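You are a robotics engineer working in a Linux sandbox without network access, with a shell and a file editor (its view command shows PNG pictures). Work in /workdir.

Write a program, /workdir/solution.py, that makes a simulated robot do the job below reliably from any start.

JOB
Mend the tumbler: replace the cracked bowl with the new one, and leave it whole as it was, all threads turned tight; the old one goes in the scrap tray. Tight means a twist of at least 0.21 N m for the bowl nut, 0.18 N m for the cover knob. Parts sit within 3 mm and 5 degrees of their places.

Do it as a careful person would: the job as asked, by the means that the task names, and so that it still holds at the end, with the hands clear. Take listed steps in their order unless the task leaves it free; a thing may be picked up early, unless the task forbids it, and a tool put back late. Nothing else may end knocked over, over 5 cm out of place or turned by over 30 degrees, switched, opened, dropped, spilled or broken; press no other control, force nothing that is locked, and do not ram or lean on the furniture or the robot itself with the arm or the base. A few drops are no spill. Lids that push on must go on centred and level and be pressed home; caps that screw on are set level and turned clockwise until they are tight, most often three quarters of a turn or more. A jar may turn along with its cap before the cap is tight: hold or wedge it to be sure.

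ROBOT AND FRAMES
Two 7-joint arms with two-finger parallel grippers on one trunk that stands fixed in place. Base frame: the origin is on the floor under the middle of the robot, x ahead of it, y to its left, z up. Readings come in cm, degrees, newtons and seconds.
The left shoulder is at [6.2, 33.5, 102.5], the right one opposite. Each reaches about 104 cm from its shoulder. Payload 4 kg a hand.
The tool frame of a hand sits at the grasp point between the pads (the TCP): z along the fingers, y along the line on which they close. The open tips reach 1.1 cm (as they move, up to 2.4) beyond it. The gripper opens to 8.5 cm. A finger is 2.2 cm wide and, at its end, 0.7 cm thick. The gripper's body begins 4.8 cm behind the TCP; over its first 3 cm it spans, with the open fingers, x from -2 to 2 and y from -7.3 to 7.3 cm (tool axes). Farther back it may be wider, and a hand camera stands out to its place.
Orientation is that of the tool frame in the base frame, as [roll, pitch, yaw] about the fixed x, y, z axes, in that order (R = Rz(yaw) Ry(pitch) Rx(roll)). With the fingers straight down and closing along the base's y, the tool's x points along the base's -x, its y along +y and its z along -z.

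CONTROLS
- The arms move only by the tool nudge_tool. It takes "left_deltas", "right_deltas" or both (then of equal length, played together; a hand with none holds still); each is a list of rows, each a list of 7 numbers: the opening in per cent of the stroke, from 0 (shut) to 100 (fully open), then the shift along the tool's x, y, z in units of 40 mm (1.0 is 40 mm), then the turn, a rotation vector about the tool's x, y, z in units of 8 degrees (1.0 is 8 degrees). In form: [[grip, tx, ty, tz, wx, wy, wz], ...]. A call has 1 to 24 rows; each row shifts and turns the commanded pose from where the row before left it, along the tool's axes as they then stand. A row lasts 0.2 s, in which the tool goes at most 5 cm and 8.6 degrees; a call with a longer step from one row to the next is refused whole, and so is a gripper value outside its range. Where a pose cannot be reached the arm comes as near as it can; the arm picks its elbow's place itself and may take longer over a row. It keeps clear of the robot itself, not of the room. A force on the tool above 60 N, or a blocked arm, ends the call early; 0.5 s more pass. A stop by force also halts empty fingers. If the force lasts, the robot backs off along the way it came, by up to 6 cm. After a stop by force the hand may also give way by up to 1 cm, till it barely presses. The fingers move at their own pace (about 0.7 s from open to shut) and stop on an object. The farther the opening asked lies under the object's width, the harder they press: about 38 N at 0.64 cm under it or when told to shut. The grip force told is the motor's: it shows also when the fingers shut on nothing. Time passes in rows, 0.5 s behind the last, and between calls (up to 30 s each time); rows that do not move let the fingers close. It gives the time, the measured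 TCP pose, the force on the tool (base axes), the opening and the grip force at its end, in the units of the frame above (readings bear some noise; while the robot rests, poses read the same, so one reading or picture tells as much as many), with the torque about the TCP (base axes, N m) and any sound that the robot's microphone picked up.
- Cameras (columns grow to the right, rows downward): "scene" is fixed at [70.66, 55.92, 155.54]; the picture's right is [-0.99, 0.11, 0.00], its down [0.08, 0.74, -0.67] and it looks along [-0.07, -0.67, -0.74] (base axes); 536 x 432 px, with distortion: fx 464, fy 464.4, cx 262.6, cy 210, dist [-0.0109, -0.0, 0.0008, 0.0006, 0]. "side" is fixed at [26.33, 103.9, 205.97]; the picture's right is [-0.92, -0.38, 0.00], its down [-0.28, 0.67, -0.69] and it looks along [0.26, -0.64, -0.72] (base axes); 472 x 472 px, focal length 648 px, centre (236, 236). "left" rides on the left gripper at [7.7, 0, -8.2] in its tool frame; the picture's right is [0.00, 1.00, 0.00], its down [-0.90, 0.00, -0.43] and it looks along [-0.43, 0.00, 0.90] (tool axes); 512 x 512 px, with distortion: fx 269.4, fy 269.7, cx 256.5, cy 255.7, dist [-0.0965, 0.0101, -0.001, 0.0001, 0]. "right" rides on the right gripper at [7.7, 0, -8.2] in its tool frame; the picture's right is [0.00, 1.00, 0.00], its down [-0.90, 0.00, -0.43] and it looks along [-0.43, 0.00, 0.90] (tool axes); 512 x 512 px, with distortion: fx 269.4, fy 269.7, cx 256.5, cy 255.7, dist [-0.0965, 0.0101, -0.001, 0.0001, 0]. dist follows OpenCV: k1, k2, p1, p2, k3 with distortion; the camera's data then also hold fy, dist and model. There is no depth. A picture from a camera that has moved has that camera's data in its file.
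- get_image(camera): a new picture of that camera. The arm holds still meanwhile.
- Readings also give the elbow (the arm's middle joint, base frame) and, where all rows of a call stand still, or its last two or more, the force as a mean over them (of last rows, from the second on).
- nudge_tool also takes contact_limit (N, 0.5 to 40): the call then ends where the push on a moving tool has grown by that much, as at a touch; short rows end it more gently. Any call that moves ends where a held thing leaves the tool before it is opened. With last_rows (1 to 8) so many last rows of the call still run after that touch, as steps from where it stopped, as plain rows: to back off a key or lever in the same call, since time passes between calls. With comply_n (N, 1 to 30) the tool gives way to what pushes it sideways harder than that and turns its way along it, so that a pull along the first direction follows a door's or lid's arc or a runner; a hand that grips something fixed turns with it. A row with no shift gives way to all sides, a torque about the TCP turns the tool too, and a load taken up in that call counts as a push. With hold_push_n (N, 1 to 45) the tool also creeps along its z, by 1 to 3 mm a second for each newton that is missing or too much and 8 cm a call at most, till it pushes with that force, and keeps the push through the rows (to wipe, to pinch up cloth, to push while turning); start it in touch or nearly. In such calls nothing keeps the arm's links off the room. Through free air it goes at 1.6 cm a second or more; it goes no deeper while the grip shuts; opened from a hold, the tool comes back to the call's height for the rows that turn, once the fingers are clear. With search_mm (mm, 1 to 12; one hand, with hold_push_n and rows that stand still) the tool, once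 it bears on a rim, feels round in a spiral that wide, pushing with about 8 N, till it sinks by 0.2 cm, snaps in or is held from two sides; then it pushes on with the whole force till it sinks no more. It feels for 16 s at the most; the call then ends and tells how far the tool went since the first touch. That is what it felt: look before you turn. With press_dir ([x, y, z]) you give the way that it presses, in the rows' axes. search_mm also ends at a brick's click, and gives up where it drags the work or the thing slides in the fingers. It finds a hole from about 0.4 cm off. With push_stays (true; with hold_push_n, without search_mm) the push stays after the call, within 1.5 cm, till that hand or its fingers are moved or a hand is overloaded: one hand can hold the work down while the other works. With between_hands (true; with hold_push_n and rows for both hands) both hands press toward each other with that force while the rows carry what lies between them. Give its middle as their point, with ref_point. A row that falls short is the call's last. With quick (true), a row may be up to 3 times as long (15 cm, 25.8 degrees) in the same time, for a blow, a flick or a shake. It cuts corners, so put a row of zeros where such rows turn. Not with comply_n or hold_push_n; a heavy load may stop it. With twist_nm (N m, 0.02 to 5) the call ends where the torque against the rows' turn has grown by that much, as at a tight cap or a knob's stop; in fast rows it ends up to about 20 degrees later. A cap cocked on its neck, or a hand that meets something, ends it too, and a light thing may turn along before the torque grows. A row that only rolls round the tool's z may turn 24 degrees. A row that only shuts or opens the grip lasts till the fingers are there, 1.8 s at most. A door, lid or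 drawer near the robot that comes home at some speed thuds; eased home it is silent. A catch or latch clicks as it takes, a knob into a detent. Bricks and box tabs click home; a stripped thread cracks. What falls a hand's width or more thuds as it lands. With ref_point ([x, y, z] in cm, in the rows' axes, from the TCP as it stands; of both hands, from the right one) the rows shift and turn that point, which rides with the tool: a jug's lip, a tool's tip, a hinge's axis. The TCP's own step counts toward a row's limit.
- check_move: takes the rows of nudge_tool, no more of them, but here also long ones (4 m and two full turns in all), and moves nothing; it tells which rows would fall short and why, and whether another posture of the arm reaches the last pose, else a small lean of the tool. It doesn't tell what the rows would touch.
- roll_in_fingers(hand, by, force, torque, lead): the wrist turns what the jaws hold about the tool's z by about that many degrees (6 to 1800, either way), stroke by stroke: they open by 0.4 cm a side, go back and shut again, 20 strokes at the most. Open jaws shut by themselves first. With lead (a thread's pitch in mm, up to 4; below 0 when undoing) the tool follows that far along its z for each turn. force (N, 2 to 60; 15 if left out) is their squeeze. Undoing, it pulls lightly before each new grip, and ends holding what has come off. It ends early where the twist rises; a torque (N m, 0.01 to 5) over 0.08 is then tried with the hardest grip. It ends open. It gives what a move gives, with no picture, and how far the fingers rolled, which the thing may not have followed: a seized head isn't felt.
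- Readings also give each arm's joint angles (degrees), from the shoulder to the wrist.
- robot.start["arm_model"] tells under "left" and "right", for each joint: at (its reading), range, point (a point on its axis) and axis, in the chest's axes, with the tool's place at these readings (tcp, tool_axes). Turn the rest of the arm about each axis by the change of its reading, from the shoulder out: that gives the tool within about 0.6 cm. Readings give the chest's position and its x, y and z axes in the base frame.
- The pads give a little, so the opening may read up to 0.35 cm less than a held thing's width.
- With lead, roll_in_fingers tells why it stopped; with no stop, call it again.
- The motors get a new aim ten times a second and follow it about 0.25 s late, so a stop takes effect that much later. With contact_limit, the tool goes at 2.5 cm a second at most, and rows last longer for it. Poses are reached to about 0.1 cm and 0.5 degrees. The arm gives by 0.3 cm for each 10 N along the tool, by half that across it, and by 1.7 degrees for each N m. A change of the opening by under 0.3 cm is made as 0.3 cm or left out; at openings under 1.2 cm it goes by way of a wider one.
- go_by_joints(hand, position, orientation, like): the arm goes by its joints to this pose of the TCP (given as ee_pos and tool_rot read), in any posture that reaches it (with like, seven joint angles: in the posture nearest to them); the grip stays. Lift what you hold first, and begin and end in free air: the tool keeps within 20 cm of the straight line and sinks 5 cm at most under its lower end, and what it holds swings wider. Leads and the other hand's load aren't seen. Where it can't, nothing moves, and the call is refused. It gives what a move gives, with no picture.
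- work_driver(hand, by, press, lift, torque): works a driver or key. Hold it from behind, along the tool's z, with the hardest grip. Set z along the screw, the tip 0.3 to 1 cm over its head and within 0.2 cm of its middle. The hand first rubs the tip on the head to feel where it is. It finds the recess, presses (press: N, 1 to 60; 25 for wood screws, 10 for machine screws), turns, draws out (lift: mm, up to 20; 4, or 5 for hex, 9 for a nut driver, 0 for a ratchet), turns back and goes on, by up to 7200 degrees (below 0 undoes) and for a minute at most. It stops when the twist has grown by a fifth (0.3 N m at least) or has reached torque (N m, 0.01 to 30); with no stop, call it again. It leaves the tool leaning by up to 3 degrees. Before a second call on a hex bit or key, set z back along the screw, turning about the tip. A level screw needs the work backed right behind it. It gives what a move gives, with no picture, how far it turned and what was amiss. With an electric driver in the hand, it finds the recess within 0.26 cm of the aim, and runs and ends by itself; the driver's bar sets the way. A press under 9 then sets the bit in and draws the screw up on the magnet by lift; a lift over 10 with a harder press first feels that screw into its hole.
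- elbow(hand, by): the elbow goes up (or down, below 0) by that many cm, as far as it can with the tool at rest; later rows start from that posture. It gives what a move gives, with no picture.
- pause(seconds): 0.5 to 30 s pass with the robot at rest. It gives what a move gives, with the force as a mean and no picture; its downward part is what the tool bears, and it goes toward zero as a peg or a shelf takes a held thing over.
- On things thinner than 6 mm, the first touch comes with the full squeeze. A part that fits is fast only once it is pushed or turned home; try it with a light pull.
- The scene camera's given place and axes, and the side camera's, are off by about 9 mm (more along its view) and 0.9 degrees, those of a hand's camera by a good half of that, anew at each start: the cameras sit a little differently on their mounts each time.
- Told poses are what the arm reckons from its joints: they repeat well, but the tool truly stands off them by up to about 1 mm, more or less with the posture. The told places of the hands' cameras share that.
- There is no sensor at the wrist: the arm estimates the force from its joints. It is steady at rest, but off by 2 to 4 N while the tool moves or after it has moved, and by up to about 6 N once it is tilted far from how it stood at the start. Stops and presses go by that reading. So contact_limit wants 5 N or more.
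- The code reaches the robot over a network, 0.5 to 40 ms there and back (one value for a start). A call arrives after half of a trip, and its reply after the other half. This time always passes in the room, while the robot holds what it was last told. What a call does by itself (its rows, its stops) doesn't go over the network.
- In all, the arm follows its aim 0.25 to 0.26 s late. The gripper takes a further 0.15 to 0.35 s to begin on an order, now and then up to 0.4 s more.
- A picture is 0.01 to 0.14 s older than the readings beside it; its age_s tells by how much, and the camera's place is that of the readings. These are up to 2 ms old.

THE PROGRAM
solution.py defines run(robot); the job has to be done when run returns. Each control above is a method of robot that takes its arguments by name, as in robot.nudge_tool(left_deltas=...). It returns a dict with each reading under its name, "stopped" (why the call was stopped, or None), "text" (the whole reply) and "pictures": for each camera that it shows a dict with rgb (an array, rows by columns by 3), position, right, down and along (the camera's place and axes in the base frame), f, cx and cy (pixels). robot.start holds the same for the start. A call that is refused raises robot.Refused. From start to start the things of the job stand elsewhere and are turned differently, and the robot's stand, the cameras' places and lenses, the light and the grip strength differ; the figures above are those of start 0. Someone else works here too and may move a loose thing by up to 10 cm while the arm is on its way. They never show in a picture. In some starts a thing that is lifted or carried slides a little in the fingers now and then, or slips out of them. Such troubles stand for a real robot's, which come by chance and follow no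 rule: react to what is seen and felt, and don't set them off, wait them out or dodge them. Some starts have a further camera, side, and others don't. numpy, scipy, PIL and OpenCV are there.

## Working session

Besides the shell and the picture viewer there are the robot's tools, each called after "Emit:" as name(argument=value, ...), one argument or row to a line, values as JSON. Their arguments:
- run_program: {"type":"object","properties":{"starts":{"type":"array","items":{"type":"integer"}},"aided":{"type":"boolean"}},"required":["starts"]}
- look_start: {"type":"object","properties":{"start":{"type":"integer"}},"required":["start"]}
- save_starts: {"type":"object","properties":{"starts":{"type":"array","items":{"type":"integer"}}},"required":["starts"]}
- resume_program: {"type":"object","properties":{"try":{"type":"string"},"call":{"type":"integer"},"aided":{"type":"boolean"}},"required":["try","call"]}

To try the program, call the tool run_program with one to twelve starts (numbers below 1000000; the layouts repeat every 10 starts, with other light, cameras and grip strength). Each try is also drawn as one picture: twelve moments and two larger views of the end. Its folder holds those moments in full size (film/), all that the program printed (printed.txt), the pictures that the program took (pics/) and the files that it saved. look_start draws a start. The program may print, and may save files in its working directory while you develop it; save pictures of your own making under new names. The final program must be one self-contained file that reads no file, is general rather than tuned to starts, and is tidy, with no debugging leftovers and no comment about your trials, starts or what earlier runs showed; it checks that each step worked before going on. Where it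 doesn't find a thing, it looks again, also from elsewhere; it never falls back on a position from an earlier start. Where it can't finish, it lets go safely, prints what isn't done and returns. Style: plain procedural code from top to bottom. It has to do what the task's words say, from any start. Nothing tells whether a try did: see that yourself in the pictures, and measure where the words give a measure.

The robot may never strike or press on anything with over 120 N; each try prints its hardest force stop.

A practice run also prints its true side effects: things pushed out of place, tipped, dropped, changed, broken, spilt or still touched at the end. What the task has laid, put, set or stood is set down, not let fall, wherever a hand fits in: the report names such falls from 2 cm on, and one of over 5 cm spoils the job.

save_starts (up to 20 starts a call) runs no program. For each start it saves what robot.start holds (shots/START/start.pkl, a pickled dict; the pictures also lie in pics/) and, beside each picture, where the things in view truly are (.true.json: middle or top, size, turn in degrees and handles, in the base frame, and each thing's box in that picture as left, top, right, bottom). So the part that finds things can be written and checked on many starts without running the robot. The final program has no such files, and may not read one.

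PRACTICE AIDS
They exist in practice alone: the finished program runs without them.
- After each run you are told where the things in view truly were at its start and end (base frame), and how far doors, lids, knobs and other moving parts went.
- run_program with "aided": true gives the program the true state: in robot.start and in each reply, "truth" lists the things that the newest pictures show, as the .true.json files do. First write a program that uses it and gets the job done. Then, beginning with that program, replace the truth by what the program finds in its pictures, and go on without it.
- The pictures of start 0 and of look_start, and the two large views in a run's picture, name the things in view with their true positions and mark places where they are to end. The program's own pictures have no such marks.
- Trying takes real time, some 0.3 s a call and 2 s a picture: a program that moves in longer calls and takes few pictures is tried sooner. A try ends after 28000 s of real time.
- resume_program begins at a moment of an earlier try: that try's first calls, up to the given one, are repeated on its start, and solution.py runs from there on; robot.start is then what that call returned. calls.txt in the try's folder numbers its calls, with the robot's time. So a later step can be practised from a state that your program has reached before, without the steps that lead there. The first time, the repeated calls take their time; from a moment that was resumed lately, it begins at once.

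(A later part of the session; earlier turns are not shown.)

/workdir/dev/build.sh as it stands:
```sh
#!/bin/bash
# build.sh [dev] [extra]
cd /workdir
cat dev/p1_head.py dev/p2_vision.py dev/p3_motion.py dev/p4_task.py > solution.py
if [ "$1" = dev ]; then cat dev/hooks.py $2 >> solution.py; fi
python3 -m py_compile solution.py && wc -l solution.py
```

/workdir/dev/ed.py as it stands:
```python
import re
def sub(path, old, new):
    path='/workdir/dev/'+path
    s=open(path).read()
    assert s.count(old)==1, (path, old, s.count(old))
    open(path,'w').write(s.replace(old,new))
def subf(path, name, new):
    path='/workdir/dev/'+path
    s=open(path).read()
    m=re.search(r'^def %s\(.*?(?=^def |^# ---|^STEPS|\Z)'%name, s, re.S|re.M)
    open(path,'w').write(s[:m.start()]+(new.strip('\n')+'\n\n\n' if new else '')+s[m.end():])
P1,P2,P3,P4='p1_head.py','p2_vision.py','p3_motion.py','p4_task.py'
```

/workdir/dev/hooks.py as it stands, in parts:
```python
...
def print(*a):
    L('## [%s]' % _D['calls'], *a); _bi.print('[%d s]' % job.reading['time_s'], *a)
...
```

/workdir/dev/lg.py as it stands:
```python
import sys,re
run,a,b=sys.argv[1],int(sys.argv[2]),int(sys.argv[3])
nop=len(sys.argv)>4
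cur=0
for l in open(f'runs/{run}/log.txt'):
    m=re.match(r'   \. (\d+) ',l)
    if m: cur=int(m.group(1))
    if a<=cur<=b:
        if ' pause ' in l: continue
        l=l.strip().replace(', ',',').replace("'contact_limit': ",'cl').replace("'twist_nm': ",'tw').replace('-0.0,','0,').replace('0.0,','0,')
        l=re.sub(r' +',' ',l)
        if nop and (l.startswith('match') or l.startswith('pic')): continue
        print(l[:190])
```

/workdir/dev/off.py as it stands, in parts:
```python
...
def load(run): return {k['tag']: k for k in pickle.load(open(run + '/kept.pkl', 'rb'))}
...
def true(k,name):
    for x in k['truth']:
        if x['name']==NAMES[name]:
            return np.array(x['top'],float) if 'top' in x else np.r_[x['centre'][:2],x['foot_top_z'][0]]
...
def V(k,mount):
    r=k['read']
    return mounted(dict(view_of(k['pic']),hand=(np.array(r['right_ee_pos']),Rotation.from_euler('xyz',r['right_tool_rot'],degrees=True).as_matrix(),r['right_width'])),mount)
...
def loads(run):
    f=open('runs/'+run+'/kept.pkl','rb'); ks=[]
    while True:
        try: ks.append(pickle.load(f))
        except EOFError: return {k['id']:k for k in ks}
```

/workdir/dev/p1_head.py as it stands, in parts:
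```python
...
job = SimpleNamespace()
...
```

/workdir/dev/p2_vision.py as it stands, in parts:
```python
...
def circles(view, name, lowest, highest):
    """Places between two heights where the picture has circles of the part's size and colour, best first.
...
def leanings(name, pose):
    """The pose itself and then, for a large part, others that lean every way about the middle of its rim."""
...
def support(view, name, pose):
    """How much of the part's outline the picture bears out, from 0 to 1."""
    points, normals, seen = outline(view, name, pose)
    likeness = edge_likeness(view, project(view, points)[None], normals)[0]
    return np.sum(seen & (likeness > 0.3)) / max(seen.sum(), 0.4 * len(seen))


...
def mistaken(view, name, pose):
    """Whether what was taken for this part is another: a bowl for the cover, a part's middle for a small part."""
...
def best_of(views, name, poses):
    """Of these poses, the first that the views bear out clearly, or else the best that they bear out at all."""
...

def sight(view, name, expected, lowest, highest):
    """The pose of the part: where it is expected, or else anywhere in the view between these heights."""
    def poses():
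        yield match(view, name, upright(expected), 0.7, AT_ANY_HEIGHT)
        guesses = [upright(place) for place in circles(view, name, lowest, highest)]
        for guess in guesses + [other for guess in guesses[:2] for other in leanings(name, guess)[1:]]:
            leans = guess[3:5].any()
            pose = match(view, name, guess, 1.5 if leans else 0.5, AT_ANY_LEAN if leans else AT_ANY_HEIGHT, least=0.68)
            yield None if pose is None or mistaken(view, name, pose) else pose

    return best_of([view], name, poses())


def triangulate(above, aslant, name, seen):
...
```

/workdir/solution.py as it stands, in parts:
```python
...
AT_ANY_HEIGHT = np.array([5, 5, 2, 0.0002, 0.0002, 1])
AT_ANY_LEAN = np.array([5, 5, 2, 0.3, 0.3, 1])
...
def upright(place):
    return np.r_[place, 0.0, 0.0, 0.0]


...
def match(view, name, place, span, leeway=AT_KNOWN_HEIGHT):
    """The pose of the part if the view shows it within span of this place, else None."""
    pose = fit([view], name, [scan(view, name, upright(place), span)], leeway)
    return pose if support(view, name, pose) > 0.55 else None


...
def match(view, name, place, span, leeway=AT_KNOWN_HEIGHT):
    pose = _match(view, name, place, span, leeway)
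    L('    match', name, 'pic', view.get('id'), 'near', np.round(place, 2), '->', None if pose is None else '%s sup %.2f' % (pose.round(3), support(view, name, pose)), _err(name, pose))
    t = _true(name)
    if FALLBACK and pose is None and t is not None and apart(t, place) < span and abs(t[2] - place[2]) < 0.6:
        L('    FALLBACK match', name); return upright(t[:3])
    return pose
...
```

```bash
cd /workdir && cat > dev/t13.py <<'E'
exec(open('dev/off.py').read())
import glob
for run in sorted(glob.glob('runs/009_*')+glob.glob('runs/011_*')):
    ks=loads(run[5:]); k=ks[1]; job.table=74.0; job.places={}; job.stack=['base']; job.axis=true(k,'base')
    v=V(k,k['mount']); t0=time.time()
    c=sight(v,'cover',np.array([60,0,89.9]),74+15.9,74+15.9)
    k2=ks[8]; v2=V(k2,k2['mount'])
    b=sight(v2,'new bowl',job.axis,74.9,74.9)
    print(run,'cover',None if c is None else ((c[:3]-true(k,'cover')).round(1),round(support(v,'cover',c),2)),'bowl',None if b is None else ((b[:3]-true(k2,'new bowl')).round(1),round(support(v2,'new bowl',b),2)),'%.1f'%(time.time()-t0))
E
python3 dev/t13.py | sed 's/array//g;s/np.float64//g'
```

```text
runs/009_start20 cover (([-0.1,  0. ,  1.4]), (0.87)) bowl (([ 0. , -0. ,  0.2]), (0.98)) 1.3
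runs/009_start21 cover (([-0.9,  0.5,  1. ]), (0.86)) bowl (([ 0.2, -0.1,  0. ]), (0.97)) 1.1
runs/009_start22 cover (([-0.5, -0.5,  1.1]), (0.87)) bowl (([0. , 0. , 0.2]), (0.95)) 1.0
runs/009_start23 cover (([-0.5, -0.3,  0.9]), (0.85)) bowl (([ 0.1, -0. ,  0.1]), (0.96)) 0.8
runs/011_start22 cover (([-0.5, -0.5,  1.1]), (0.87)) bowl (([-0. ,  0.1,  0.2]), (0.95)) 0.8
runs/011_start24 cover (([ 0.1, -0.6,  0.1]), (0.86)) bowl (([-0. ,  0. ,  0.1]), (0.98)) 0.9
runs/011_start25 cover (([-1.3,  0.4,  1.4]), (0.85)) bowl (([0. , 0. , 0.4]), (0.99)) 1.2
runs/011_start26 cover (([-0.3, -0.2, -1. ]), (0.89)) bowl (([-0.2,  0.1, -0.1]), (0.95)) 1.2
runs/011_start27 cover (([-0.2, -1.1,  0.8]), (0.89)) bowl (([0.1, 0.1, 0.1]), (0.97)) 0.9
runs/011_start28 cover (([-0.6, -0.1,  0.6]), (0.86)) bowl (([0.3, 0.1, 0.2]), (0.94)) 0.8
runs/011_start29 cover (([-0.4,  0.2,  1. ]), (0.89)) bowl (([-0.2, -0. , -0.1]), (0.99)) 1.3
runs/011_start30 cover (([-0.8,  0.1, -0.8]), (0.85)) bowl (([0. , 0.1, 0. ]), (0.98)) 1.1
runs/011_start31 cover (([ 0.3, -0.9,  0.1]), (0.87)) bowl (([0.1, 0.1, 0. ]), (0.99)) 1.2
runs/011_start32 cover (([-0.1,  1.3,  1. ]), (0.87)) bowl (([-0.1,  0. ,  0. ]), (0.96)) 1.1
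runs/011_start33 cover (([ 0.1, -0.1,  1. ]), (0.83)) bowl (([-0.1,  0.1,  0.1]), (0.98)) 1.1
runs/011_start34 cover (([-0.7, -0.2,  0.1]), (0.86)) bowl (([-0.1, -0. ,  0.1]), (0.98)) 1.2
```

```bash
cd /workdir && cat > /tmp/e.py <<'E'
exec(open('/workdir/dev/ed.py').read())
subf(P2,'sight','''
def sight(view, name, expected, lowest, highest):
    """The pose of the part: where it is expected, or else anywhere in the view between these heights."""
    def poses():
        guesses = [upright(place) for place in circles(view, name, lowest, highest)]
        for guess in guesses + [other for guess in guesses[:2] for other in leanings(name, guess)[1:]]:
            leans = guess[3:5].any()
            pose = match(view, name, guess, 1.5 if leans else 0.5, AT_ANY_LEAN if leans else AT_ANY_HEIGHT, least=0.68)
            yield None if pose is None or mistaken(view, name, pose) else pose

    pose = match(view, name, upright(expected), 0.7, AT_ANY_HEIGHT)
    return best_of([view], name, poses()) if pose is None else pose
''')
sub(P3,"""        return (3 * min(reach, 0) + np.minimum(gaps(tcp, tool, name) - 0.8, 0).sum()
                - 0.02 * abs(angles[0] - usual) - 0.001 * abs(angles[1]))
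""","""        room = gaps(tcp, tool, name)
        return (3 * min(reach, 0) + np.minimum(room - 0.1, 0).sum() + 0.1 * np.minimum(room - 1, 0).sum()
                - 0.03 * abs(angles[0] - usual) - 0.0005 * abs(angles[1]))
""")
s=open('/workdir/dev/'+P3).read().replace("inspect(","examine("); open('/workdir/dev/'+P3,'w').write(s)
E
python3 /tmp/e.py && dev/build.sh dev && cat > dev/names.py <<'E'
import ast,builtins,sys
t=ast.parse(open('solution.py').read())
d=set(dir(builtins))
for n in ast.walk(t):
    if isinstance(n,(ast.FunctionDef,ast.ClassDef)): d.add(n.name)
    if isinstance(n,ast.arg): d.add(n.arg)
    if isinstance(n,ast.Name) and isinstance(n.ctx,ast.Store): d.add(n.id)
    if isinstance(n,ast.alias): d.add((n.asname or n.name).split('.')[0])
    if isinstance(n,ast.ExceptHandler) and n.name: d.add(n.name)
u={n.id for n in ast.walk(t) if isinstance(n,ast.Name) and isinstance(n.ctx,ast.Load)}
print('undefined',u-d)
print('unused',[n.name for n in t.body if isinstance(n,ast.FunctionDef) and n.name not in u],[x.id for n in t.body if isinstance(n,ast.Assign) for g in n.targets for x in ast.walk(g) if isinstance(x,ast.Name) and x.id not in u])
E
python3 dev/names.py
```

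```text
1176 solution.py
undefined set()
unused [] []
```

Emit:
run_program(
  starts=[22,33,35,36],
  aided=true,
)

```text
start 22: the program ran to its end; ended at 1296 s after 594 calls; force stops 0; side effects: none; picture: runs/012_start22/film.png
truly, at the start (base frame, cm): vibratory tumbler base middle [66.4, -14.6, 84.3], turned -105.0 degrees; new bowl middle [73.7, -40.1, 78.4], turned 81.0 degrees; tumbler cover middle [66.4, -14.6, 91.7], turned -105.0 degrees; cover knob middle [66.4, -14.6, 94.4], turned -105.0 degrees; cracked bowl middle [66.4, -14.6, 87.0], turned -105.0 degrees; scrap tray top [71.1, 11.3, 74.4], turned -77.0 degrees
truly, at the end (base frame, cm): vibratory tumbler base middle [66.5, -14.6, 84.3], turned -105.0 degrees; new bowl middle [66.6, -14.6, 87.0], turned 98.0 degrees; spacer washer middle [66.5, -14.6, 89.5], turned -105.0 degrees; tumbler cover middle [66.4, -14.6, 91.7], turned -105.0 degrees; bowl nut middle [66.5, -14.6, 90.7], turned 101.0 degrees; cover knob middle [66.5, -14.6, 94.4], turned 169.0 degrees; cracked bowl middle [70.8, 11.0, 77.9], turned -21.0 degrees; scrap tray top [71.1, 11.3, 74.4], turned -77.0 degrees
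[361 s] Setback: the nut slipped out of the fingers.
[483 s] Setback: the arm fell short of its aim.
[486 s] Setback: the arm fell short of its aim.
[489 s] Setback: the arm fell short of its aim.
[492 s] Setback: the arm fell short of its aim.
[495 s] Setback: the arm fell short of its aim.
[548 s] Setback: the arm fell short of its aim.
[589 s] Setback: the arm fell short of its aim.
[621 s] Setback: the arm fell short of its aim.
[730 s] Setback: the fingers met something above the old bowl.
[738 s] Setback: the hand caught on something as it rose.
[783 s] Setback: the hand caught on something as it rose.
[1041 s] The nut is tight: 0.27 N m.
[1075 s] Setback: the cover did not go down onto its seat.
[1272 s] The knob is tight: 0.36 N m.
[1289 s] The tumbler is mended and the cracked bowl is in the tray.

start 33: the program ran to its end; ended at 1075 s after 545 calls; force stops 0; side effects: none; picture: runs/012_start33/film.png
truly, at the start (base frame, cm): vibratory tumbler base middle [69.8, -11.2, 84.3], turned -93.0 degrees; new bowl middle [59.2, -40.2, 78.4], turned 66.0 degrees; tumbler cover middle [69.8, -11.2, 91.7], turned -93.0 degrees; cover knob middle [69.8, -11.2, 94.4], turned -93.0 degrees; cracked bowl middle [69.8, -11.2, 87.0], turned -93.0 degrees; scrap tray top [64.3, 13.8, 74.4], turned -86.0 degrees; scrap tray middle [64.3, 13.8, 75.3], turned -86.0 degrees
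truly, at the end (base frame, cm): vibratory tumbler base middle [69.9, -11.2, 84.3], turned -93.0 degrees; new bowl middle [69.8, -11.2, 87.0], turned 92.0 degrees; tumbler cover middle [69.9, -11.2, 91.7], turned -94.0 degrees; cover knob middle [69.9, -11.2, 94.4], turned -73.0 degrees; cracked bowl middle [64.5, 13.6, 77.9], turned -78.0 degrees; scrap tray top [64.3, 13.8, 74.4], turned -86.0 degrees
[437 s] Setback: the washer slipped out of the fingers.
[503 s] Setback: the hand caught on something as it rose.
[798 s] The nut is tight: 0.27 N m.
[831 s] Setback: the cover did not go down onto its seat.
[1052 s] The knob is tight: 0.37 N m.
[1070 s] The tumbler is mended and the cracked bowl is in the tray.

start 35: the program ran to its end; ended at 988 s after 542 calls; force stops 0; side effects: none; picture: runs/012_start35/film.png
truly, at the start (base frame, cm): vibratory tumbler base middle [68.0, -18.4, 84.3], turned -88.0 degrees; new bowl middle [65.5, -57.7, 78.4], turned 103.0 degrees; tumbler cover middle [68.0, -18.4, 91.7], turned -88.0 degrees; cover knob middle [68.0, -18.4, 94.4], turned -88.0 degrees; cracked bowl middle [68.0, -18.4, 87.0], turned -88.0 degrees; scrap tray top [75.5, 11.7, 74.4], turned -86.0 degrees
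truly, at the end (base frame, cm): vibratory tumbler base middle [68.0, -18.4, 84.3], turned -88.0 degrees; new bowl middle [68.0, -18.4, 87.0], turned 138.0 degrees; spacer washer middle [68.0, -18.4, 89.5], turned -87.0 degrees; tumbler cover middle [68.1, -18.4, 91.7], turned -88.0 degrees; bowl nut middle [68.0, -18.4, 90.7], turned -93.0 degrees; cover knob middle [68.0, -18.4, 94.4], turned 114.0 degrees; cracked bowl middle [75.6, 11.5, 77.9], turned -68.0 degrees; scrap tray top [75.5, 11.7, 74.4], turned -86.0 degrees
[733 s] The nut is tight: 0.33 N m.
[967 s] The knob is tight: 0.46 N m.
[982 s] The tumbler is mended and the cracked bowl is in the tray.

start 36: the program ran to its end; ended at 675 s after 296 calls; force stops 0; side effects: none; picture: runs/012_start36/film.png
truly, at the start (base frame, cm): vibratory tumbler base middle [68.3, -15.9, 84.3], turned -68.0 degrees; new bowl middle [63.3, -49.5, 78.4], turned 43.0 degrees; tumbler cover middle [68.3, -15.9, 91.7], turned -68.0 degrees; cover knob middle [68.3, -15.9, 94.4], turned -68.0 degrees; cracked bowl middle [68.3, -15.9, 87.0], turned -68.0 degrees; scrap tray top [72.9, 10.3, 74.4], turned -115.0 degrees; scrap tray middle [72.9, 10.3, 75.3], turned -115.0 degrees
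truly, at the end (base frame, cm): vibratory tumbler base middle [68.4, -15.9, 84.3], turned -68.0 degrees; new bowl middle [63.3, -49.5, 78.4], turned 43.0 degrees; spacer washer middle [56.0, 15.1, 74.4], turned -39.0 degrees; tumbler cover middle [79.1, -40.0, 76.7], turned -88.0 degrees; bowl nut middle [56.0, -29.9, 74.7], turned -171.0 degrees; cover knob middle [62.2, -69.0, 74.9], turned -33.0 degrees; cracked bowl middle [71.5, -2.7, 79.9], turned -59.0 degrees; scrap tray top [72.9, 10.3, 74.4], turned -115.0 degrees
[160 s] Setback: the hand caught on something as it rose.
[446 s] Setback: the arm fell short of its aim.
[449 s] Setback: the arm fell short of its aim.
[452 s] Setback: the arm fell short of its aim.
[455 s] Setback: the arm fell short of its aim.
[458 s] Setback: the arm fell short of its aim.
[510 s] Setback: the arm fell short of its aim.
[531 s] Setback: the arm fell short of its aim.
[553 s] Setback: the arm fell short of its aim.
[604 s] Setback: the arm fell short of its aim.
[627 s] Setback: the arm fell short of its aim.
[650 s] Setback: the arm fell short of its aim.
[671 s] Setback: the arm fell short of its aim.
[671 s] Not done: take off the cracked bowl; put the cracked bowl in the tray; put on the new bowl; put on the washer; screw the nut tight; put on the cover; screw the knob tight; check that the cracked bowl is still in the tray.
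```

```bash
cd /workdir; for r in 22 33 35 36; do echo == $r; grep -n "^STEP\|^##" runs/012_start$r/log.txt | cut -c1-75; done
```

```text
== 22
1:STEP find_tumbler cover call 0 t 0.0 cpu 1 axis None table 74.0 mount [ 7
25:STEP set_aside knob call 16 t 34.1 cpu 4 axis [ 66.442 -14.573  74.069] 
122:STEP set_aside cover call 81 t 200.1 cpu 8 axis [ 66.442 -14.573  74.06
148:STEP set_aside nut call 98 t 232.5 cpu 11 axis [ 66.442 -14.573  74.069
214:## [147] Setback: the nut slipped out of the fingers.
262:STEP set_aside washer call 175 t 421.5 cpu 19 axis [ 66.442 -14.573  74
291:STEP set_aside old bowl call 191 t 454.4 cpu 21 axis [ 66.442 -14.573  
318:## [207] Setback: the arm fell short of its aim.
327:## [211] Setback: the arm fell short of its aim.
336:## [215] Setback: the arm fell short of its aim.
345:## [219] Setback: the arm fell short of its aim.
354:## [223] Setback: the arm fell short of its aim.
391:## [243] Setback: the arm fell short of its aim.
419:## [257] Setback: the arm fell short of its aim.
446:## [269] Setback: the arm fell short of its aim.
491:## [294] Setback: the fingers met something above the old bowl.
495:## [296] Setback: the hand caught on something as it rose.
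530:## [313] Setback: the hand caught on something as it rose.
543:STEP scrap old bowl call 320 t 795.2 cpu 162 axis [ 66.427 -14.578  74.
559:STEP put_on new bowl call 329 t 809.3 cpu 163 axis [ 66.427 -14.578  74
605:STEP put_on washer call 356 t 852.6 cpu 164 axis [ 66.457 -14.569  74.0
650:STEP put_on nut call 382 t 891.6 cpu 165 axis [ 66.457 -14.569  74.069]
766:## [453] The nut is tight: 0.27 N m.
777:STEP put_on cover call 459 t 1047.6 cpu 166 axis [ 66.458 -14.541  74.0
809:## [477] Setback: the cover did not go down onto its seat.
856:STEP put_on knob call 509 t 1129.8 cpu 168 axis [ 66.458 -14.541  74.06
967:## [578] The knob is tight: 0.36 N m.
978:STEP scrap old bowl call 584 t 1277.4 cpu 170 axis [ 66.458 -14.541  74
990:## [591] The tumbler is mended and the cracked bowl is in the tray.
991:STEP <lambda> None call 591 t 1289.7 cpu 172 axis [ 66.458 -14.541  74.
== 33
1:STEP find_tumbler cover call 0 t 0.0 cpu 1 axis None table 74.0 mount [ 7
24:STEP set_aside knob call 16 t 36.0 cpu 4 axis [ 69.834 -11.189  74.02 ] 
100:STEP set_aside cover call 68 t 177.9 cpu 8 axis [ 69.834 -11.189  74.02
124:STEP set_aside nut call 84 t 207.0 cpu 10 axis [ 69.834 -11.189  74.02 
236:STEP set_aside washer call 161 t 408.6 cpu 13 axis [ 69.834 -11.189  74
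260:## [175] Setback: the washer slipped out of the fingers.
293:STEP set_aside old bowl call 197 t 475.8 cpu 18 axis [ 69.834 -11.189  
314:## [209] Setback: the hand caught on something as it rose.
327:STEP scrap old bowl call 216 t 517.9 cpu 21 axis [ 69.834 -11.189  74.0
341:STEP put_on new bowl call 223 t 531.5 cpu 22 axis [ 69.834 -11.189  74.
383:STEP put_on washer call 249 t 574.8 cpu 24 axis [ 69.816 -11.203  74.02
424:STEP put_on nut call 274 t 612.5 cpu 25 axis [ 69.816 -11.203  74.02 ] 
575:## [378] The nut is tight: 0.27 N m.
586:STEP put_on cover call 384 t 806.6 cpu 26 axis [ 69.841 -11.169  74.02 
617:## [403] Setback: the cover did not go down onto its seat.
662:STEP put_on knob call 433 t 875.0 cpu 28 axis [ 69.841 -11.169  74.02 ]
800:## [531] The knob is tight: 0.37 N m.
811:STEP scrap old bowl call 537 t 1059.7 cpu 30 axis [ 69.841 -11.169  74.
825:## [543] The tumbler is mended and the cracked bowl is in the tray.
826:STEP <lambda> None call 543 t 1070.3 cpu 32 axis [ 69.841 -11.169  74.0
== 35
1:STEP find_tumbler cover call 0 t 0.0 cpu 1 axis None table 74.0 mount [ 7
24:STEP set_aside knob call 16 t 34.9 cpu 4 axis [ 68.026 -18.406  74.1  ] 
121:STEP set_aside cover call 86 t 215.4 cpu 8 axis [ 68.026 -18.406  74.1 
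145:STEP set_aside nut call 102 t 246.1 cpu 10 axis [ 68.026 -18.406  74.1 
229:STEP set_aside washer call 160 t 396.6 cpu 12 axis [ 68.026 -18.406  74
255:STEP set_aside old bowl call 176 t 428.0 cpu 14 axis [ 68.026 -18.406  
284:STEP scrap old bowl call 194 t 464.4 cpu 17 axis [ 68.026 -18.406  74.1
298:STEP put_on new bowl call 201 t 477.3 cpu 19 axis [ 68.026 -18.406  74.
338:STEP put_on washer call 227 t 520.4 cpu 20 axis [ 68.019 -18.378  74.1 
376:STEP put_on nut call 251 t 552.7 cpu 22 axis [ 68.019 -18.378  74.1  ] 
541:## [367] The nut is tight: 0.33 N m.
552:STEP put_on cover call 373 t 740.1 cpu 23 axis [ 68.032 -18.407  74.1  
589:STEP put_on knob call 396 t 768.5 cpu 24 axis [ 68.032 -18.407  74.1  ]
772:## [528] The knob is tight: 0.46 N m.
783:STEP scrap old bowl call 534 t 972.4 cpu 26 axis [ 68.032 -18.407  74.1
796:## [540] The tumbler is mended and the cracked bowl is in the tray.
797:STEP <lambda> None call 540 t 982.6 cpu 28 axis [ 68.032 -18.407  74.1 
== 36
1:STEP find_tumbler cover call 0 t 0.0 cpu 1 axis None table 74.0 mount [ 7
24:STEP set_aside knob call 16 t 34.6 cpu 4 axis [ 68.325 -15.909  74.048] 
93:## [62] Setback: the hand caught on something as it rose.
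102:STEP set_aside cover call 67 t 172.3 cpu 8 axis [ 68.325 -15.909  74.04
130:STEP set_aside nut call 84 t 203.3 cpu 10 axis [ 68.325 -15.909  74.048
239:STEP set_aside washer call 155 t 383.2 cpu 13 axis [ 68.325 -15.909  74
262:STEP set_aside old bowl call 170 t 413.9 cpu 15 axis [ 68.325 -15.909  
295:## [188] Setback: the arm fell short of its aim.
304:## [192] Setback: the arm fell short of its aim.
313:## [196] Setback: the arm fell short of its aim.
322:## [200] Setback: the arm fell short of its aim.
331:## [204] Setback: the arm fell short of its aim.
366:## [224] Setback: the arm fell short of its aim.
388:## [234] Setback: the arm fell short of its aim.
409:## [244] Setback: the arm fell short of its aim.
441:## [260] Setback: the arm fell short of its aim.
465:## [272] Setback: the arm fell short of its aim.
489:## [284] Setback: the arm fell short of its aim.
510:## [294] Setback: the arm fell short of its aim.
511:## [294] Not done: take off the cracked bowl; put the cracked bowl in t
512:STEP <lambda> None call 294 t 671.9 cpu 99 axis [ 68.425 -15.865  74.04
```

```bash
cd /workdir && python3 dev/lg.py 012_start22 199 208 x; echo; python3 dev/lg.py 012_start22 220 232 x | cut -c1-170; echo; python3 dev/lg.py 012_start33 205 210 x; echo;  python3 dev/lg.py 012_start36 57 63 x
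```

```text
. 199 n x4 g55 [-0.58,0,-0.1,0,25.0,0.0] t467 p[65.85,-14.85,98.2] r[-180,-25.1,17.3] F[-1.0,0.9,1.2] T-0.05 w4.72
. 200 n x20 g55 [-3.77,0,8.09,0,0,0.0] {cl7} t472 p[65.78,-14.84,89.41] r[-179.9,-25.0,17.3] F[-2.3,1.5,2.1] T-0.16 w4.72
. 201 n x1 g20 [0,0,0,0,0,0.0] t473 p[65.77,-14.83,89.42] r[-179.9,-25.0,17.3] F[-2.0,2.2,1.8] T-0.15 w3.16
. 202 n x24 g20 [5.03,0,-10.78,0,0,0.0] {cl12} t478 p[65.8,-14.84,101.32] r[-179.9,-25.0,17.3] F[-1.4,1.1,-0.4] T-0.09 w3.16
. 203 n x3 g20 [0.63,0,-1.35,0,0,0.0] {cl12} t479 p[65.78,-14.79,102.81] r[-179.9,-25.0,17.4] F[-1.6,1.5,-0.7] T-0.11 w3.16
. 204 n x6 g20 [8.32,-14.11,3.88,4.66,0,-9.99] t481 p[68.39,-1.94,102.81] r[-179.9,-25.0,25.6] F[-1.5,1.0,-1.2] T-0.12 w3.16
AIM off [-0.71 -3.74 0.09] False
. 205 n x2 g20 [2.04,-3.04,1.05,1.11,0,-2.59] t482 p[68.48,-1.85,102.92] r[-179.9,-25.0,25.5] F[-1.1,1.1,-1.0] T-0.18 w3.16
AIM off [-0.62 -3.65 0.2 ] False
. 206 n x2 g20 [1.88,-3.0,1.1,1.15,0,-2.68] t482 p[68.48,-1.86,102.9] r[-179.9,-25.0,25.5] F[-1.3,1.1,-1.2] T-0.19 w3.16
AIM off [-0.62 -3.66 0.18] False
. 207 n x2 g20 [1.89,-3.01,1.09,1.15,0,-2.68] t483 p[68.58,-1.84,102.93] r[-179.8,-25.5,25.5] F[-1.1,1.0,-0.7] T-0.11 w3.16
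AIM off [-0.52 -3.64 0.21] False
## [207] Setback: the arm fell short of its aim.
. 208 n x2 g20 [1.98,-3.11,1.19,1.09,-0.16,-2.44] t484 p[68.58,-1.83,102.93] r[-179.8,-25.5,25.5] F[-1.3,1.2,-0.2] T-0.17 w3.16
AIM off [-0.68 -3.8 0.22] False

. 220 n x2 g20 [1.53,-2.89,1.18,0.79,-0.35,-2.55] t493 p[69.23,-1.45,103.1] r[-178.4,-26.6,24.4] F[-1.8,2.9,0.1] T-0.21 w3.16
AIM off [-0.45 -3.45 0.4 ] False
. 221 n x2 g20 [1.5,-2.9,1.26,0.71,-0.85,-2.53] t494 p[69.31,-1.39,103.04] r[-178.4,-26.6,24.4] F[-2.3,2.7,-0.2] T-0.21 w3.16
AIM off [-0.37 -3.39 0.34] False
. 222 n x2 g20 [1.44,-2.88,1.16,0.71,-0.85,-2.53] t494 p[69.31,-1.4,103.13] r[-178.4,-26.6,24.4] F[-2.2,2.9,0.2] T-0.21 w3.16
AIM off [-0.37 -3.4 0.43] False
. 223 n x2 g20 [1.4,-2.89,1.25,0.71,-0.85,-2.53] t495 p[69.36,-1.34,103.07] r[-178.4,-26.6,24.4] F[-1.8,1.6,-0.5] T-0.28 w3.16
AIM off [-0.32 -3.34 0.37] False
## [223] Setback: the arm fell short of its aim.
. 224 n x24 g20 [-2.67,0.15,5.33,0,0,0.0] {cl6} t500 p[69.46,-1.52,97.22] r[-178.4,-26.6,24.4] F[-2.6,2.2,-1.5] T-0.18 w3.16
. 225 n x24 g20 [-2.67,0.15,5.33,0,0,0.0] {cl6} t506 p[69.46,-1.52,91.29] r[-178.4,-26.6,24.4] F[-1.9,2.4,0.0] T-0.18 w3.16
. 226 n x24 g20 [-2.67,0.15,5.33,0,0,0.0] {cl6} t511 p[69.54,-1.58,85.43] r[-178.4,-26.6,24.4] F[-1.5,2.1,0.2] T-0.14 w3.16
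. 227 n x24 g20 [-2.67,0.15,5.33,0,0,0.0] {cl6} t515 p[69.59,-1.63,82.45] r[-178.4,-26.6,24.4] F[-1.4,1.7,0.3] T-0.07 w3.16 STOP stopped in row 15 (right hand): the force
. 228 n x14 g20 [-1.46,0.08,2.91,0,0,0.0] {cl6} t516 p[69.64,-1.62,82.44] r[-178.4,-26.6,24.4] F[-1.6,1.3,1.5] T-0.05 w3.16 STOP stopped in row 4 (right hand): the force 
LOWER old bowl onto 74.07 above 2.54
. 229 n x1 g55 [0,0,0,0,0,0.0] t517 p[69.64,-1.61,82.44] r[-178.3,-26.6,24.4] F[-1.1,1.5,1.5] T-0.05 w4.68
. 230 n x24 g55 [5.32,-0.3,-10.61,0,0,0.0] {cl12} t522 p[69.58,-1.71,94.25] r[-178.3,-26.6,24.4] F[-2.1,2.3,0.5] T-0.32 w4.68
. 231 n x8 g55 [1.77,-0.1,-3.54,0,0,0.0] {cl12} t525 p[69.54,-1.73,98.22] r[-178.3,-26.6,24.4] F[-1.9,1.4,1.2] T-0.21 w4.68
. 232 n x16 g55 [-13.39,18.03,-39.07,-15.0,13.49,20.27] t528 p[41.89,-27.2,123.75] r[-179.9,-40.2,0.1] F[-2.9,2.8,1.1] T-0.33 w4.68
AIM off [-0.11 -0.2 -0.25] False
TRAY [71. 11.6 74.469] err [-0.1 0.3 0.07]

. 205 n x4 g55 [-0.58,0,-0.1,0,25.0,0.0] t490 p[69.21,-11.4,98.26] r[-179.9,-25.0,19.4] F[-0.5,0.5,0.1] T-0.05 w4.69
. 206 n x20 g55 [-3.77,0,8.09,0,0,0.0] {cl7} t495 p[69.12,-11.43,89.35] r[-179.9,-25.0,19.4] F[-0.6,0.7,0.3] T-0.1 w4.69
. 207 n x1 g20 [0,0,0,0,0,0.0] t497 p[69.12,-11.44,89.37] r[-179.9,-25.0,19.4] F[-0.7,0.1,0.4] T-0.07 w3.18
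. 208 n x24 g20 [5.03,0,-10.78,0,0,0.0] {cl12} t502 p[69.15,-11.44,101.3] r[-179.9,-25.0,19.4] F[-0.2,0,-1.7] T-0.08 w3.18
. 209 n x3 g20 [0.63,0,-1.35,0,0,0.0] {cl12} t503 p[69.17,-11.45,102.87] r[-179.9,-25.0,19.4] F[-0.5,0.8,-1.6] T-0.27 w3.18
AIM off [-0.11 -0.07 0.2 ] False
## [209] Setback: the hand caught on something as it rose.
. 210 n x6 g20 [3.35,-16.44,1.56,5.57,0,-11.94] t506 p[65.56,5.04,102.86] r[-179.8,-25.1,32.4] F[-0.9,1.5,-1.9] T-0.03 w3.18
AIM off [-0.17 -0.08 0.19] False

. 57 n x1 g20 [0,0,0,0,0,0.0] t149 p[68.36,-15.95,96.47] r[-180,0.1,-133.8] F[1.0,0.9,1.0] T0.01 w3.0
. 58 n x13 g20 [0,0,-0.06,0,0,-300.0] t154 p[68.34,-15.95,96.52] r[179.8,-0.2,166.2] F[1.9,2.3,-0.5] T-0.11 w3.0
. 59 n x2 g20 [0,0,-0.22,0,0,0.0] {cl7} t155 p[68.34,-15.97,96.72] r[179.9,-0.2,166.0] F[1.4,1.4,-0.4] T-0.1 w3.0
. 60 n x2 g20 [0,0,-0.2,0,0,0.0] {cl7} t156 p[68.33,-15.98,96.87] r[179.9,-0.2,166.0] F[1.8,0.9,-0.9] T-0.12 w3.0
. 61 n x7 g20 [0,0,0,0,0,150.0] t159 p[68.31,-15.96,96.88] r[-179.7,0.1,16.3] F[0.9,0.6,-0.2] T-0.07 w3.0
. 62 n x3 g20 [0,0,-1.28,0,0,0.0] {cl12} t160 p[68.35,-16.02,98.03] r[-179.6,0.2,16.2] F[1.8,-0.5,-1.3] T-0.06 w3.0
AIM off [ 0.03 -0.11 -0.27] False
## [62] Setback: the hand caught on something as it rose.
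. 63 n x6 g20 [-4.62,15.66,0,0,0,14.78] t162 p[66.47,-32.2,98.13] r[-179.8,0.1,1.5] F[1.4,1.7,-0.4] T-0.05 w3.0
```

View /workdir/runs/012_start36/film.png

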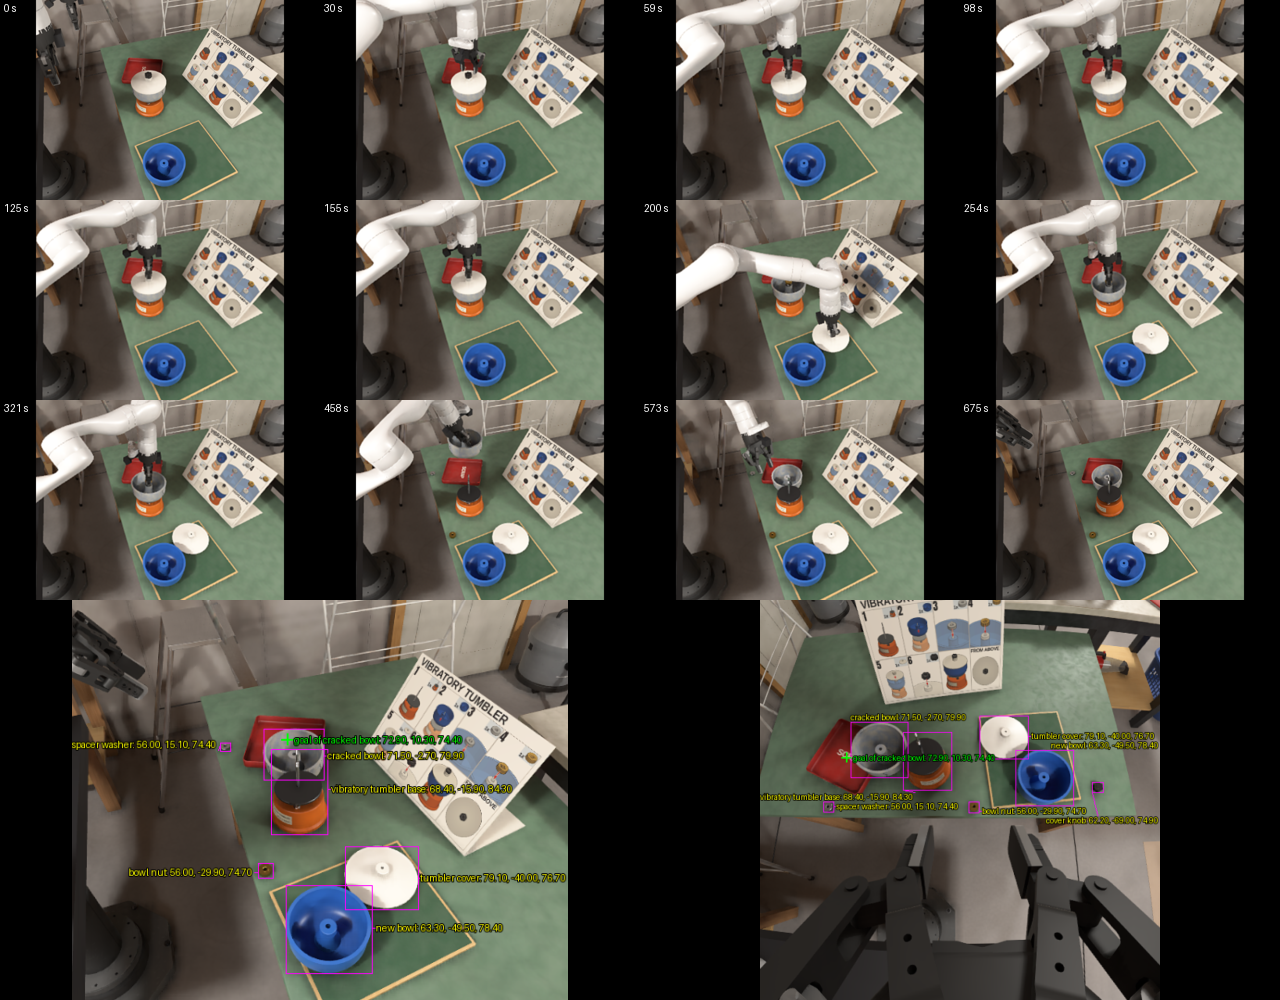

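```bash
cd /workdir && sed -n '203,206p' runs/012_start22/calls.txt | cut -c1-700; cat dev/kin.py; python3 - <<'E'
import pickle,numpy as np
d=pickle.load(open('shots/0/start.pkl','rb'))
print([ (j['range']) for j in d['arm_model']['right']['joints']] if 'joints' in d['arm_model']['right'] else d['arm_model']['right'])
exec(open('dev/off.py').read())
for run in ('012_start22','012_start36','009_start22'):
  ks=loads(run)
  for i,k in ks.items():
    if 'old bowl' in k['step'] and i<40: print(run[:3],i,k['tag'][-22:],k['read']['right_ee_pos'],k['read']['right_tool_rot'],k['read']['right_joint angles'],k['read']['right_elbow'])
E
```

```text
203 479.3 s nudge_tool
204 480.8 s nudge_tool
205 481.6 s nudge_tool
206 482.3 s nudge_tool
import pickle,numpy as np,glob
from scipy.spatial.transform import Rotation as R
from scipy.optimize import minimize
s=pickle.load(open('/workdir/shots/0/start.pkl','rb')); m=s['arm_model']['right']
J=[dict(at=m['at'][i],range=m['range'][i],point=m['point'][i],axis=m['axis'][i]) for i in range(7)]
def fk(q):
    p=np.array(m['tcp'],float); A=np.array(m['tool_axes'],float)
    for j,a in list(zip(J,q))[::-1]:
        r=R.from_rotvec(np.array(j['axis'])/np.linalg.norm(j['axis'])*np.radians(a-j['at'])).as_matrix()
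        p=np.array(j['point'])+r@(p-np.array(j['point'])); A=A@r.T
    return p+s['chest position'],A
if __name__=='__main__':
    for j in J: print(j)
    print(fk(np.array(m['at'],float)))
    for x,y in ((70.2,-12.2),(72,-12),(74,-12)):
        def cons(q):
            p,A=fk(q); return np.r_[p[:2]-[x,y],A[2][:2]*10]
        best=minimize(lambda q:-fk(q)[0][2],[6.8,57.7,-39.5,36.4,32.5,92.2,35.3],constraints=dict(type='eq',fun=cons),bounds=[j['range'] for j in J],method='SLSQP',options=dict(maxiter=500))
        p,A=fk(best.x); print(p.round(2),best.x.round(0),np.linalg.norm(p+[0,0,31]-[6.2,-33.5,102.5]))
{'at': [-46.41, 33.7, -87.64, 84.4, 33.74, 93.31, 141.49], 'range': [[-175.0, 175.0], [-126.0, 126.0], [-175.0, 175.0], [2.0, 145.0], [-175.0, 175.0], [-117.0, 117.0], [-175.0, 175.0]], 'point': [[6.0, -33.0, -12.84], [5.61, -33.37, 0.0], [13.2, -42.26, 17.5], [20.9, -50.32, 35.36], [36.83, -36.96, 36.93], [45.09, -30.36, 37.55], [45.09, -30.34, 20.81]], 'axis': [[0.0, 0.0, 1.0], [0.7243, 0.6895, 0.0], [-0.3825, 0.4019, -0.832], [-0.5434, 0.6304, 0.5543], [-0.781, -0.6218, -0.0585], [-0.6228, 0.7824, -0.0001], [-0.0006, -0.0003, 1.0]], 'slides': [False, False, False, False, False, False, False], 'tcp': [45.1, -30.33, 6.6], 'tool_axes': [[-1.0, -0.0002, -0.0006], [-0.0002, 1.0, 0.0004], [0.0006, 0.0003, -1.0]]}
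012 26 rsist/set_aside/survey [42.09, -26.94, 124.04] [-179.7, -39.8, -0.7] [98.3, -31.2, 33.1, 99.4, 52.4, 87.4, -60.0] [9.7, -54.21, 138.6]
012 27 rod/find_rod/look_down [59.72, -17.07, 98.19] [-179.9, 0.4, 17.2] [164.9, -54.6, 104.6, 66.7, 51.8, 92.6, -30.5] [39.1, -40.59, 127.39]
012 28 rsist/set_aside/on_rod [66.44, -14.64, 98.24] [-179.9, 0.1, 17.1] [175.4, -65.9, 92.6, 44.1, 70.9, 105.5, -24.4] [44.11, -34.8, 120.29]
012 29 rsist/set_aside/survey [41.89, -27.2, 123.75] [-179.9, -40.2, 0.1] [112.8, -37.4, 33.0, 100.7, 60.3, 98.1, -67.5] [16.41, -56.08, 136.09]
012 30 rod/find_rod/look_down [62.84, -20.98, 98.06] [-179.8, -0.2, 57.1] [162.1, -65.5, 86.0, 61.7, 69.5, 104.5, 9.7] [42.61, -43.62, 120.5]
012 31 cate/examine/look_down [61.98, -29.87, 98.06] [179.9, -25.3, 46.1] [131.8, -71.5, 71.9, 90.9, 71.6, 81.5, -2.4] [33.2, -62.0, 116.39]
012 32 cate/examine/look_down [68.65, -5.15, 98.21] [179.9, -25.1, 66.4] [167.4, -72.0, 79.3, 61.0, 72.8, 83.3, 13.9] [45.1, -40.7, 116.09]
012 33 rsist/set_aside/survey [41.94, -27.0, 123.91] [-179.6, -39.9, -0.1] [115.1, -38.0, 33.2, 100.0, 61.0, 99.9, -68.3] [17.5, -55.9, 135.79]
012 34 rod/find_rod/look_down [59.56, -12.14, 98.19] [179.9, 0.2, -22.8] [171.1, -58.0, 100.4, 63.0, 56.8, 96.2, -75.6] [41.09, -37.2, 125.31]
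012 35 cate/examine/look_down [61.05, -25.61, 98.23] [-179.7, -24.8, -34.1] [154.8, -46.1, 103.9, 92.1, 70.8, 79.7, -95.5] [33.59, -44.5, 132.11]
012 36 ck_up/locate/look_down [54.01, -25.7, 100.04] [179.9, -25.0, -32.9] [148.3, -39.4, 96.6, 103.0, 66.0, 79.1, -100.1] [28.99, -45.69, 135.39]
012 37 ck_up/locate/look_down [49.69, -17.06, 100.15] [179.7, -25.0, -21.6] [157.6, -37.9, 94.2, 106.1, 64.7, 79.1, -101.9] [29.89, -41.62, 136.11]
012 38 rsist/set_aside/survey [41.96, -27.06, 124.08] [-179.5, -39.9, -0.3] [113.9, -37.6, 33.2, 99.8, 60.5, 99.1, -67.7] [16.9, -55.99, 135.99]
012 39 rod/find_rod/look_down [67.68, -21.72, 98.17] [-179.6, -0.1, 97.6] [168.7, -69.8, 80.8, 45.6, 81.0, 110.6, 60.0] [44.7, -39.69, 117.61]
012 20 rsist/set_aside/survey [41.82, -26.81, 124.17] [-179.9, -40.0, -0.1] [132.6, 28.7, 154.1, 99.7, -26.9, 68.7, 21.4] [-6.6, -16.7, 139.18]
012 21 rod/find_rod/look_down [61.03, -18.63, 98.42] [179.9, -0.1, 15.7] [167.8, -47.5, 123.1, 64.7, 38.4, 85.6, -21.5] [36.31, -37.99, 131.32]
012 22 rsist/set_aside/on_rod [67.97, -16.22, 98.29] [179.9, -0.1, 15.2] [175.6, -67.0, 90.6, 40.2, 74.4, 106.9, -22.8] [44.5, -34.79, 119.51]
012 23 rsist/set_aside/survey [41.94, -27.11, 123.8] [179.9, -40.4, 0.3] [109.3, -35.9, 33.1, 100.7, 58.7, 95.2, -65.8] [14.7, -55.8, 136.8]
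012 24 rod/find_rod/look_down [64.6, -22.76, 98.07] [179.8, -0.1, 55.8] [162.2, -65.9, 86.8, 57.8, 70.9, 105.0, 12.6] [42.69, -43.6, 120.22]
012 25 cate/examine/look_down [67.12, -19.15, 98.16] [179.6, -24.8, 55.9] [148.9, -72.0, 75.4, 76.3, 73.1, 83.0, 5.7] [40.59, -52.7, 116.09]
012 26 cate/examine/look_down [70.63, -6.57, 98.16] [179.9, -24.7, 64.7] [167.8, -72.1, 80.0, 56.8, 73.0, 84.1, 16.1] [45.2, -40.4, 115.99]
012 27 rsist/set_aside/survey [41.81, -26.98, 123.74] [180.0, -40.4, -0.1] [115.5, -38.1, 32.8, 101.0, 61.6, 100.2, -69.4] [17.61, -55.9, 135.8]
012 28 rod/find_rod/look_down [61.17, -13.37, 98.14] [-179.9, -0.3, -24.5] [170.6, -58.7, 100.8, 60.6, 57.9, 96.5, -74.6] [41.32, -37.5, 124.91]
012 29 cate/examine/look_down [65.11, -15.28, 98.14] [-179.9, -25.1, -24.6] [169.5, -52.2, 105.7, 79.4, 75.1, 83.1, -88.8] [38.58, -37.59, 128.69]
012 30 rsist/set_aside/survey [41.93, -26.92, 123.99] [-179.9, -39.9, -0.2] [115.2, -37.6, 33.4, 99.9, 61.0, 99.9, -68.5] [17.42, -55.72, 136.01]
012 31 rod/find_rod/look_down [69.87, -23.52, 98.35] [-180.0, -0.2, 95.8] [170.1, -69.9, 81.5, 38.1, 83.5, 110.7, 64.8] [44.91, -38.69, 117.5]
012 32 cate/examine/look_down [69.36, -19.13, 98.33] [-180.0, -24.9, 95.8] [161.9, -75.4, 72.0, 42.4, 69.3, 102.6, 62.5] [44.92, -44.6, 113.6]
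012 33 rsist/set_aside/survey [41.86, -26.93, 123.9] [-179.8, -40.1, -0.4] [58.4, -22.2, 19.6, 100.0, 32.9, 69.7, -41.2] [-1.79, -46.69, 141.51]
012 34 rod/find_rod/look_down [64.38, -9.13, 98.28] [-179.7, -0.1, -64.4] [32.2, 49.6, 29.5, 44.4, -21.9, 89.6, -76.5] [33.58, -16.3, 129.5]
012 35 cate/examine/look_down [66.25, -13.14, 98.28] [-179.6, -24.7, -64.6] [44.1, 51.7, 39.8, 49.0, -5.7, 82.9, -81.8] [30.42, -10.3, 128.2]
012 36 ck_up/locate/look_down [59.14, -13.24, 100.04] [-179.7, -25.0, -62.7] [53.7, 41.7, 41.4, 67.0, -1.4, 76.0, -83.4] [23.3, -10.59, 133.61]
012 37 ck_up/locate/look_down [65.0, -15.12, 100.08] [-179.6, -25.0, -65.9] [44.6, 48.5, 40.3, 52.6, -4.3, 82.6, -81.7] [29.12, -11.22, 130.08]
012 38 ck_up/locate/look_down [50.82, -15.28, 100.03] [-179.8, -25.0, -61.8] [65.0, 31.6, 45.3, 86.1, 3.3, 68.6, -87.5] [16.2, -13.01, 138.1]
012 39 rsist/set_aside/survey [42.03, -27.06, 124.01] [179.8, -40.2, 0.3] [84.9, -27.7, 29.8, 100.0, 46.1, 79.9, -53.3] [4.91, -52.19, 139.9]
009 20 ersist/take_off/survey [42.11, -26.96, 123.84] [180.0, -39.7, 0.0] [41.8, -19.9, 12.1, 99.4, 24.4, 65.7, -32.3] [-4.22, -42.89, 142.09]
009 21 e_off/on_rod/look_down [59.63, -17.09, 98.15] [180.0, 0.3, 17.8] [28.7, 38.1, 24.4, 66.2, -15.0, 78.9, 11.7] [29.2, -21.0, 135.38]
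009 22 ersist/take_off/on_rod [66.46, -14.57, 98.24] [-179.9, -0.1, 17.2] [24.6, 49.5, 23.1, 43.4, -17.5, 89.4, 8.3] [35.49, -20.2, 129.61]
009 23 sist/take_off/lay_down [70.86, 10.97, 88.92] [179.9, -25.2, 34.6] [42.5, 57.1, 23.2, 50.8, -25.6, 50.4, 13.1] [32.5, -9.49, 125.1]
009 24 persist/scrap/survey [42.09, -27.02, 123.94] [179.8, -40.0, 0.2] [69.5, -23.9, 25.0, 99.8, 38.1, 73.0, -45.4] [0.69, -48.99, 141.0]
009 25 scrap/locate/look_down [68.89, 8.94, 86.07] [179.9, -24.9, 34.7] [44.4, 55.1, 25.2, 61.5, -30.6, 43.8, 19.0] [31.19, -9.19, 126.29]
009 26 persist/scrap/locate [70.82, 10.94, 85.97] [179.9, -24.9, 34.7] [43.7, 59.2, 26.0, 52.5, -30.1, 48.2, 15.9] [32.6, -8.39, 123.8]
```

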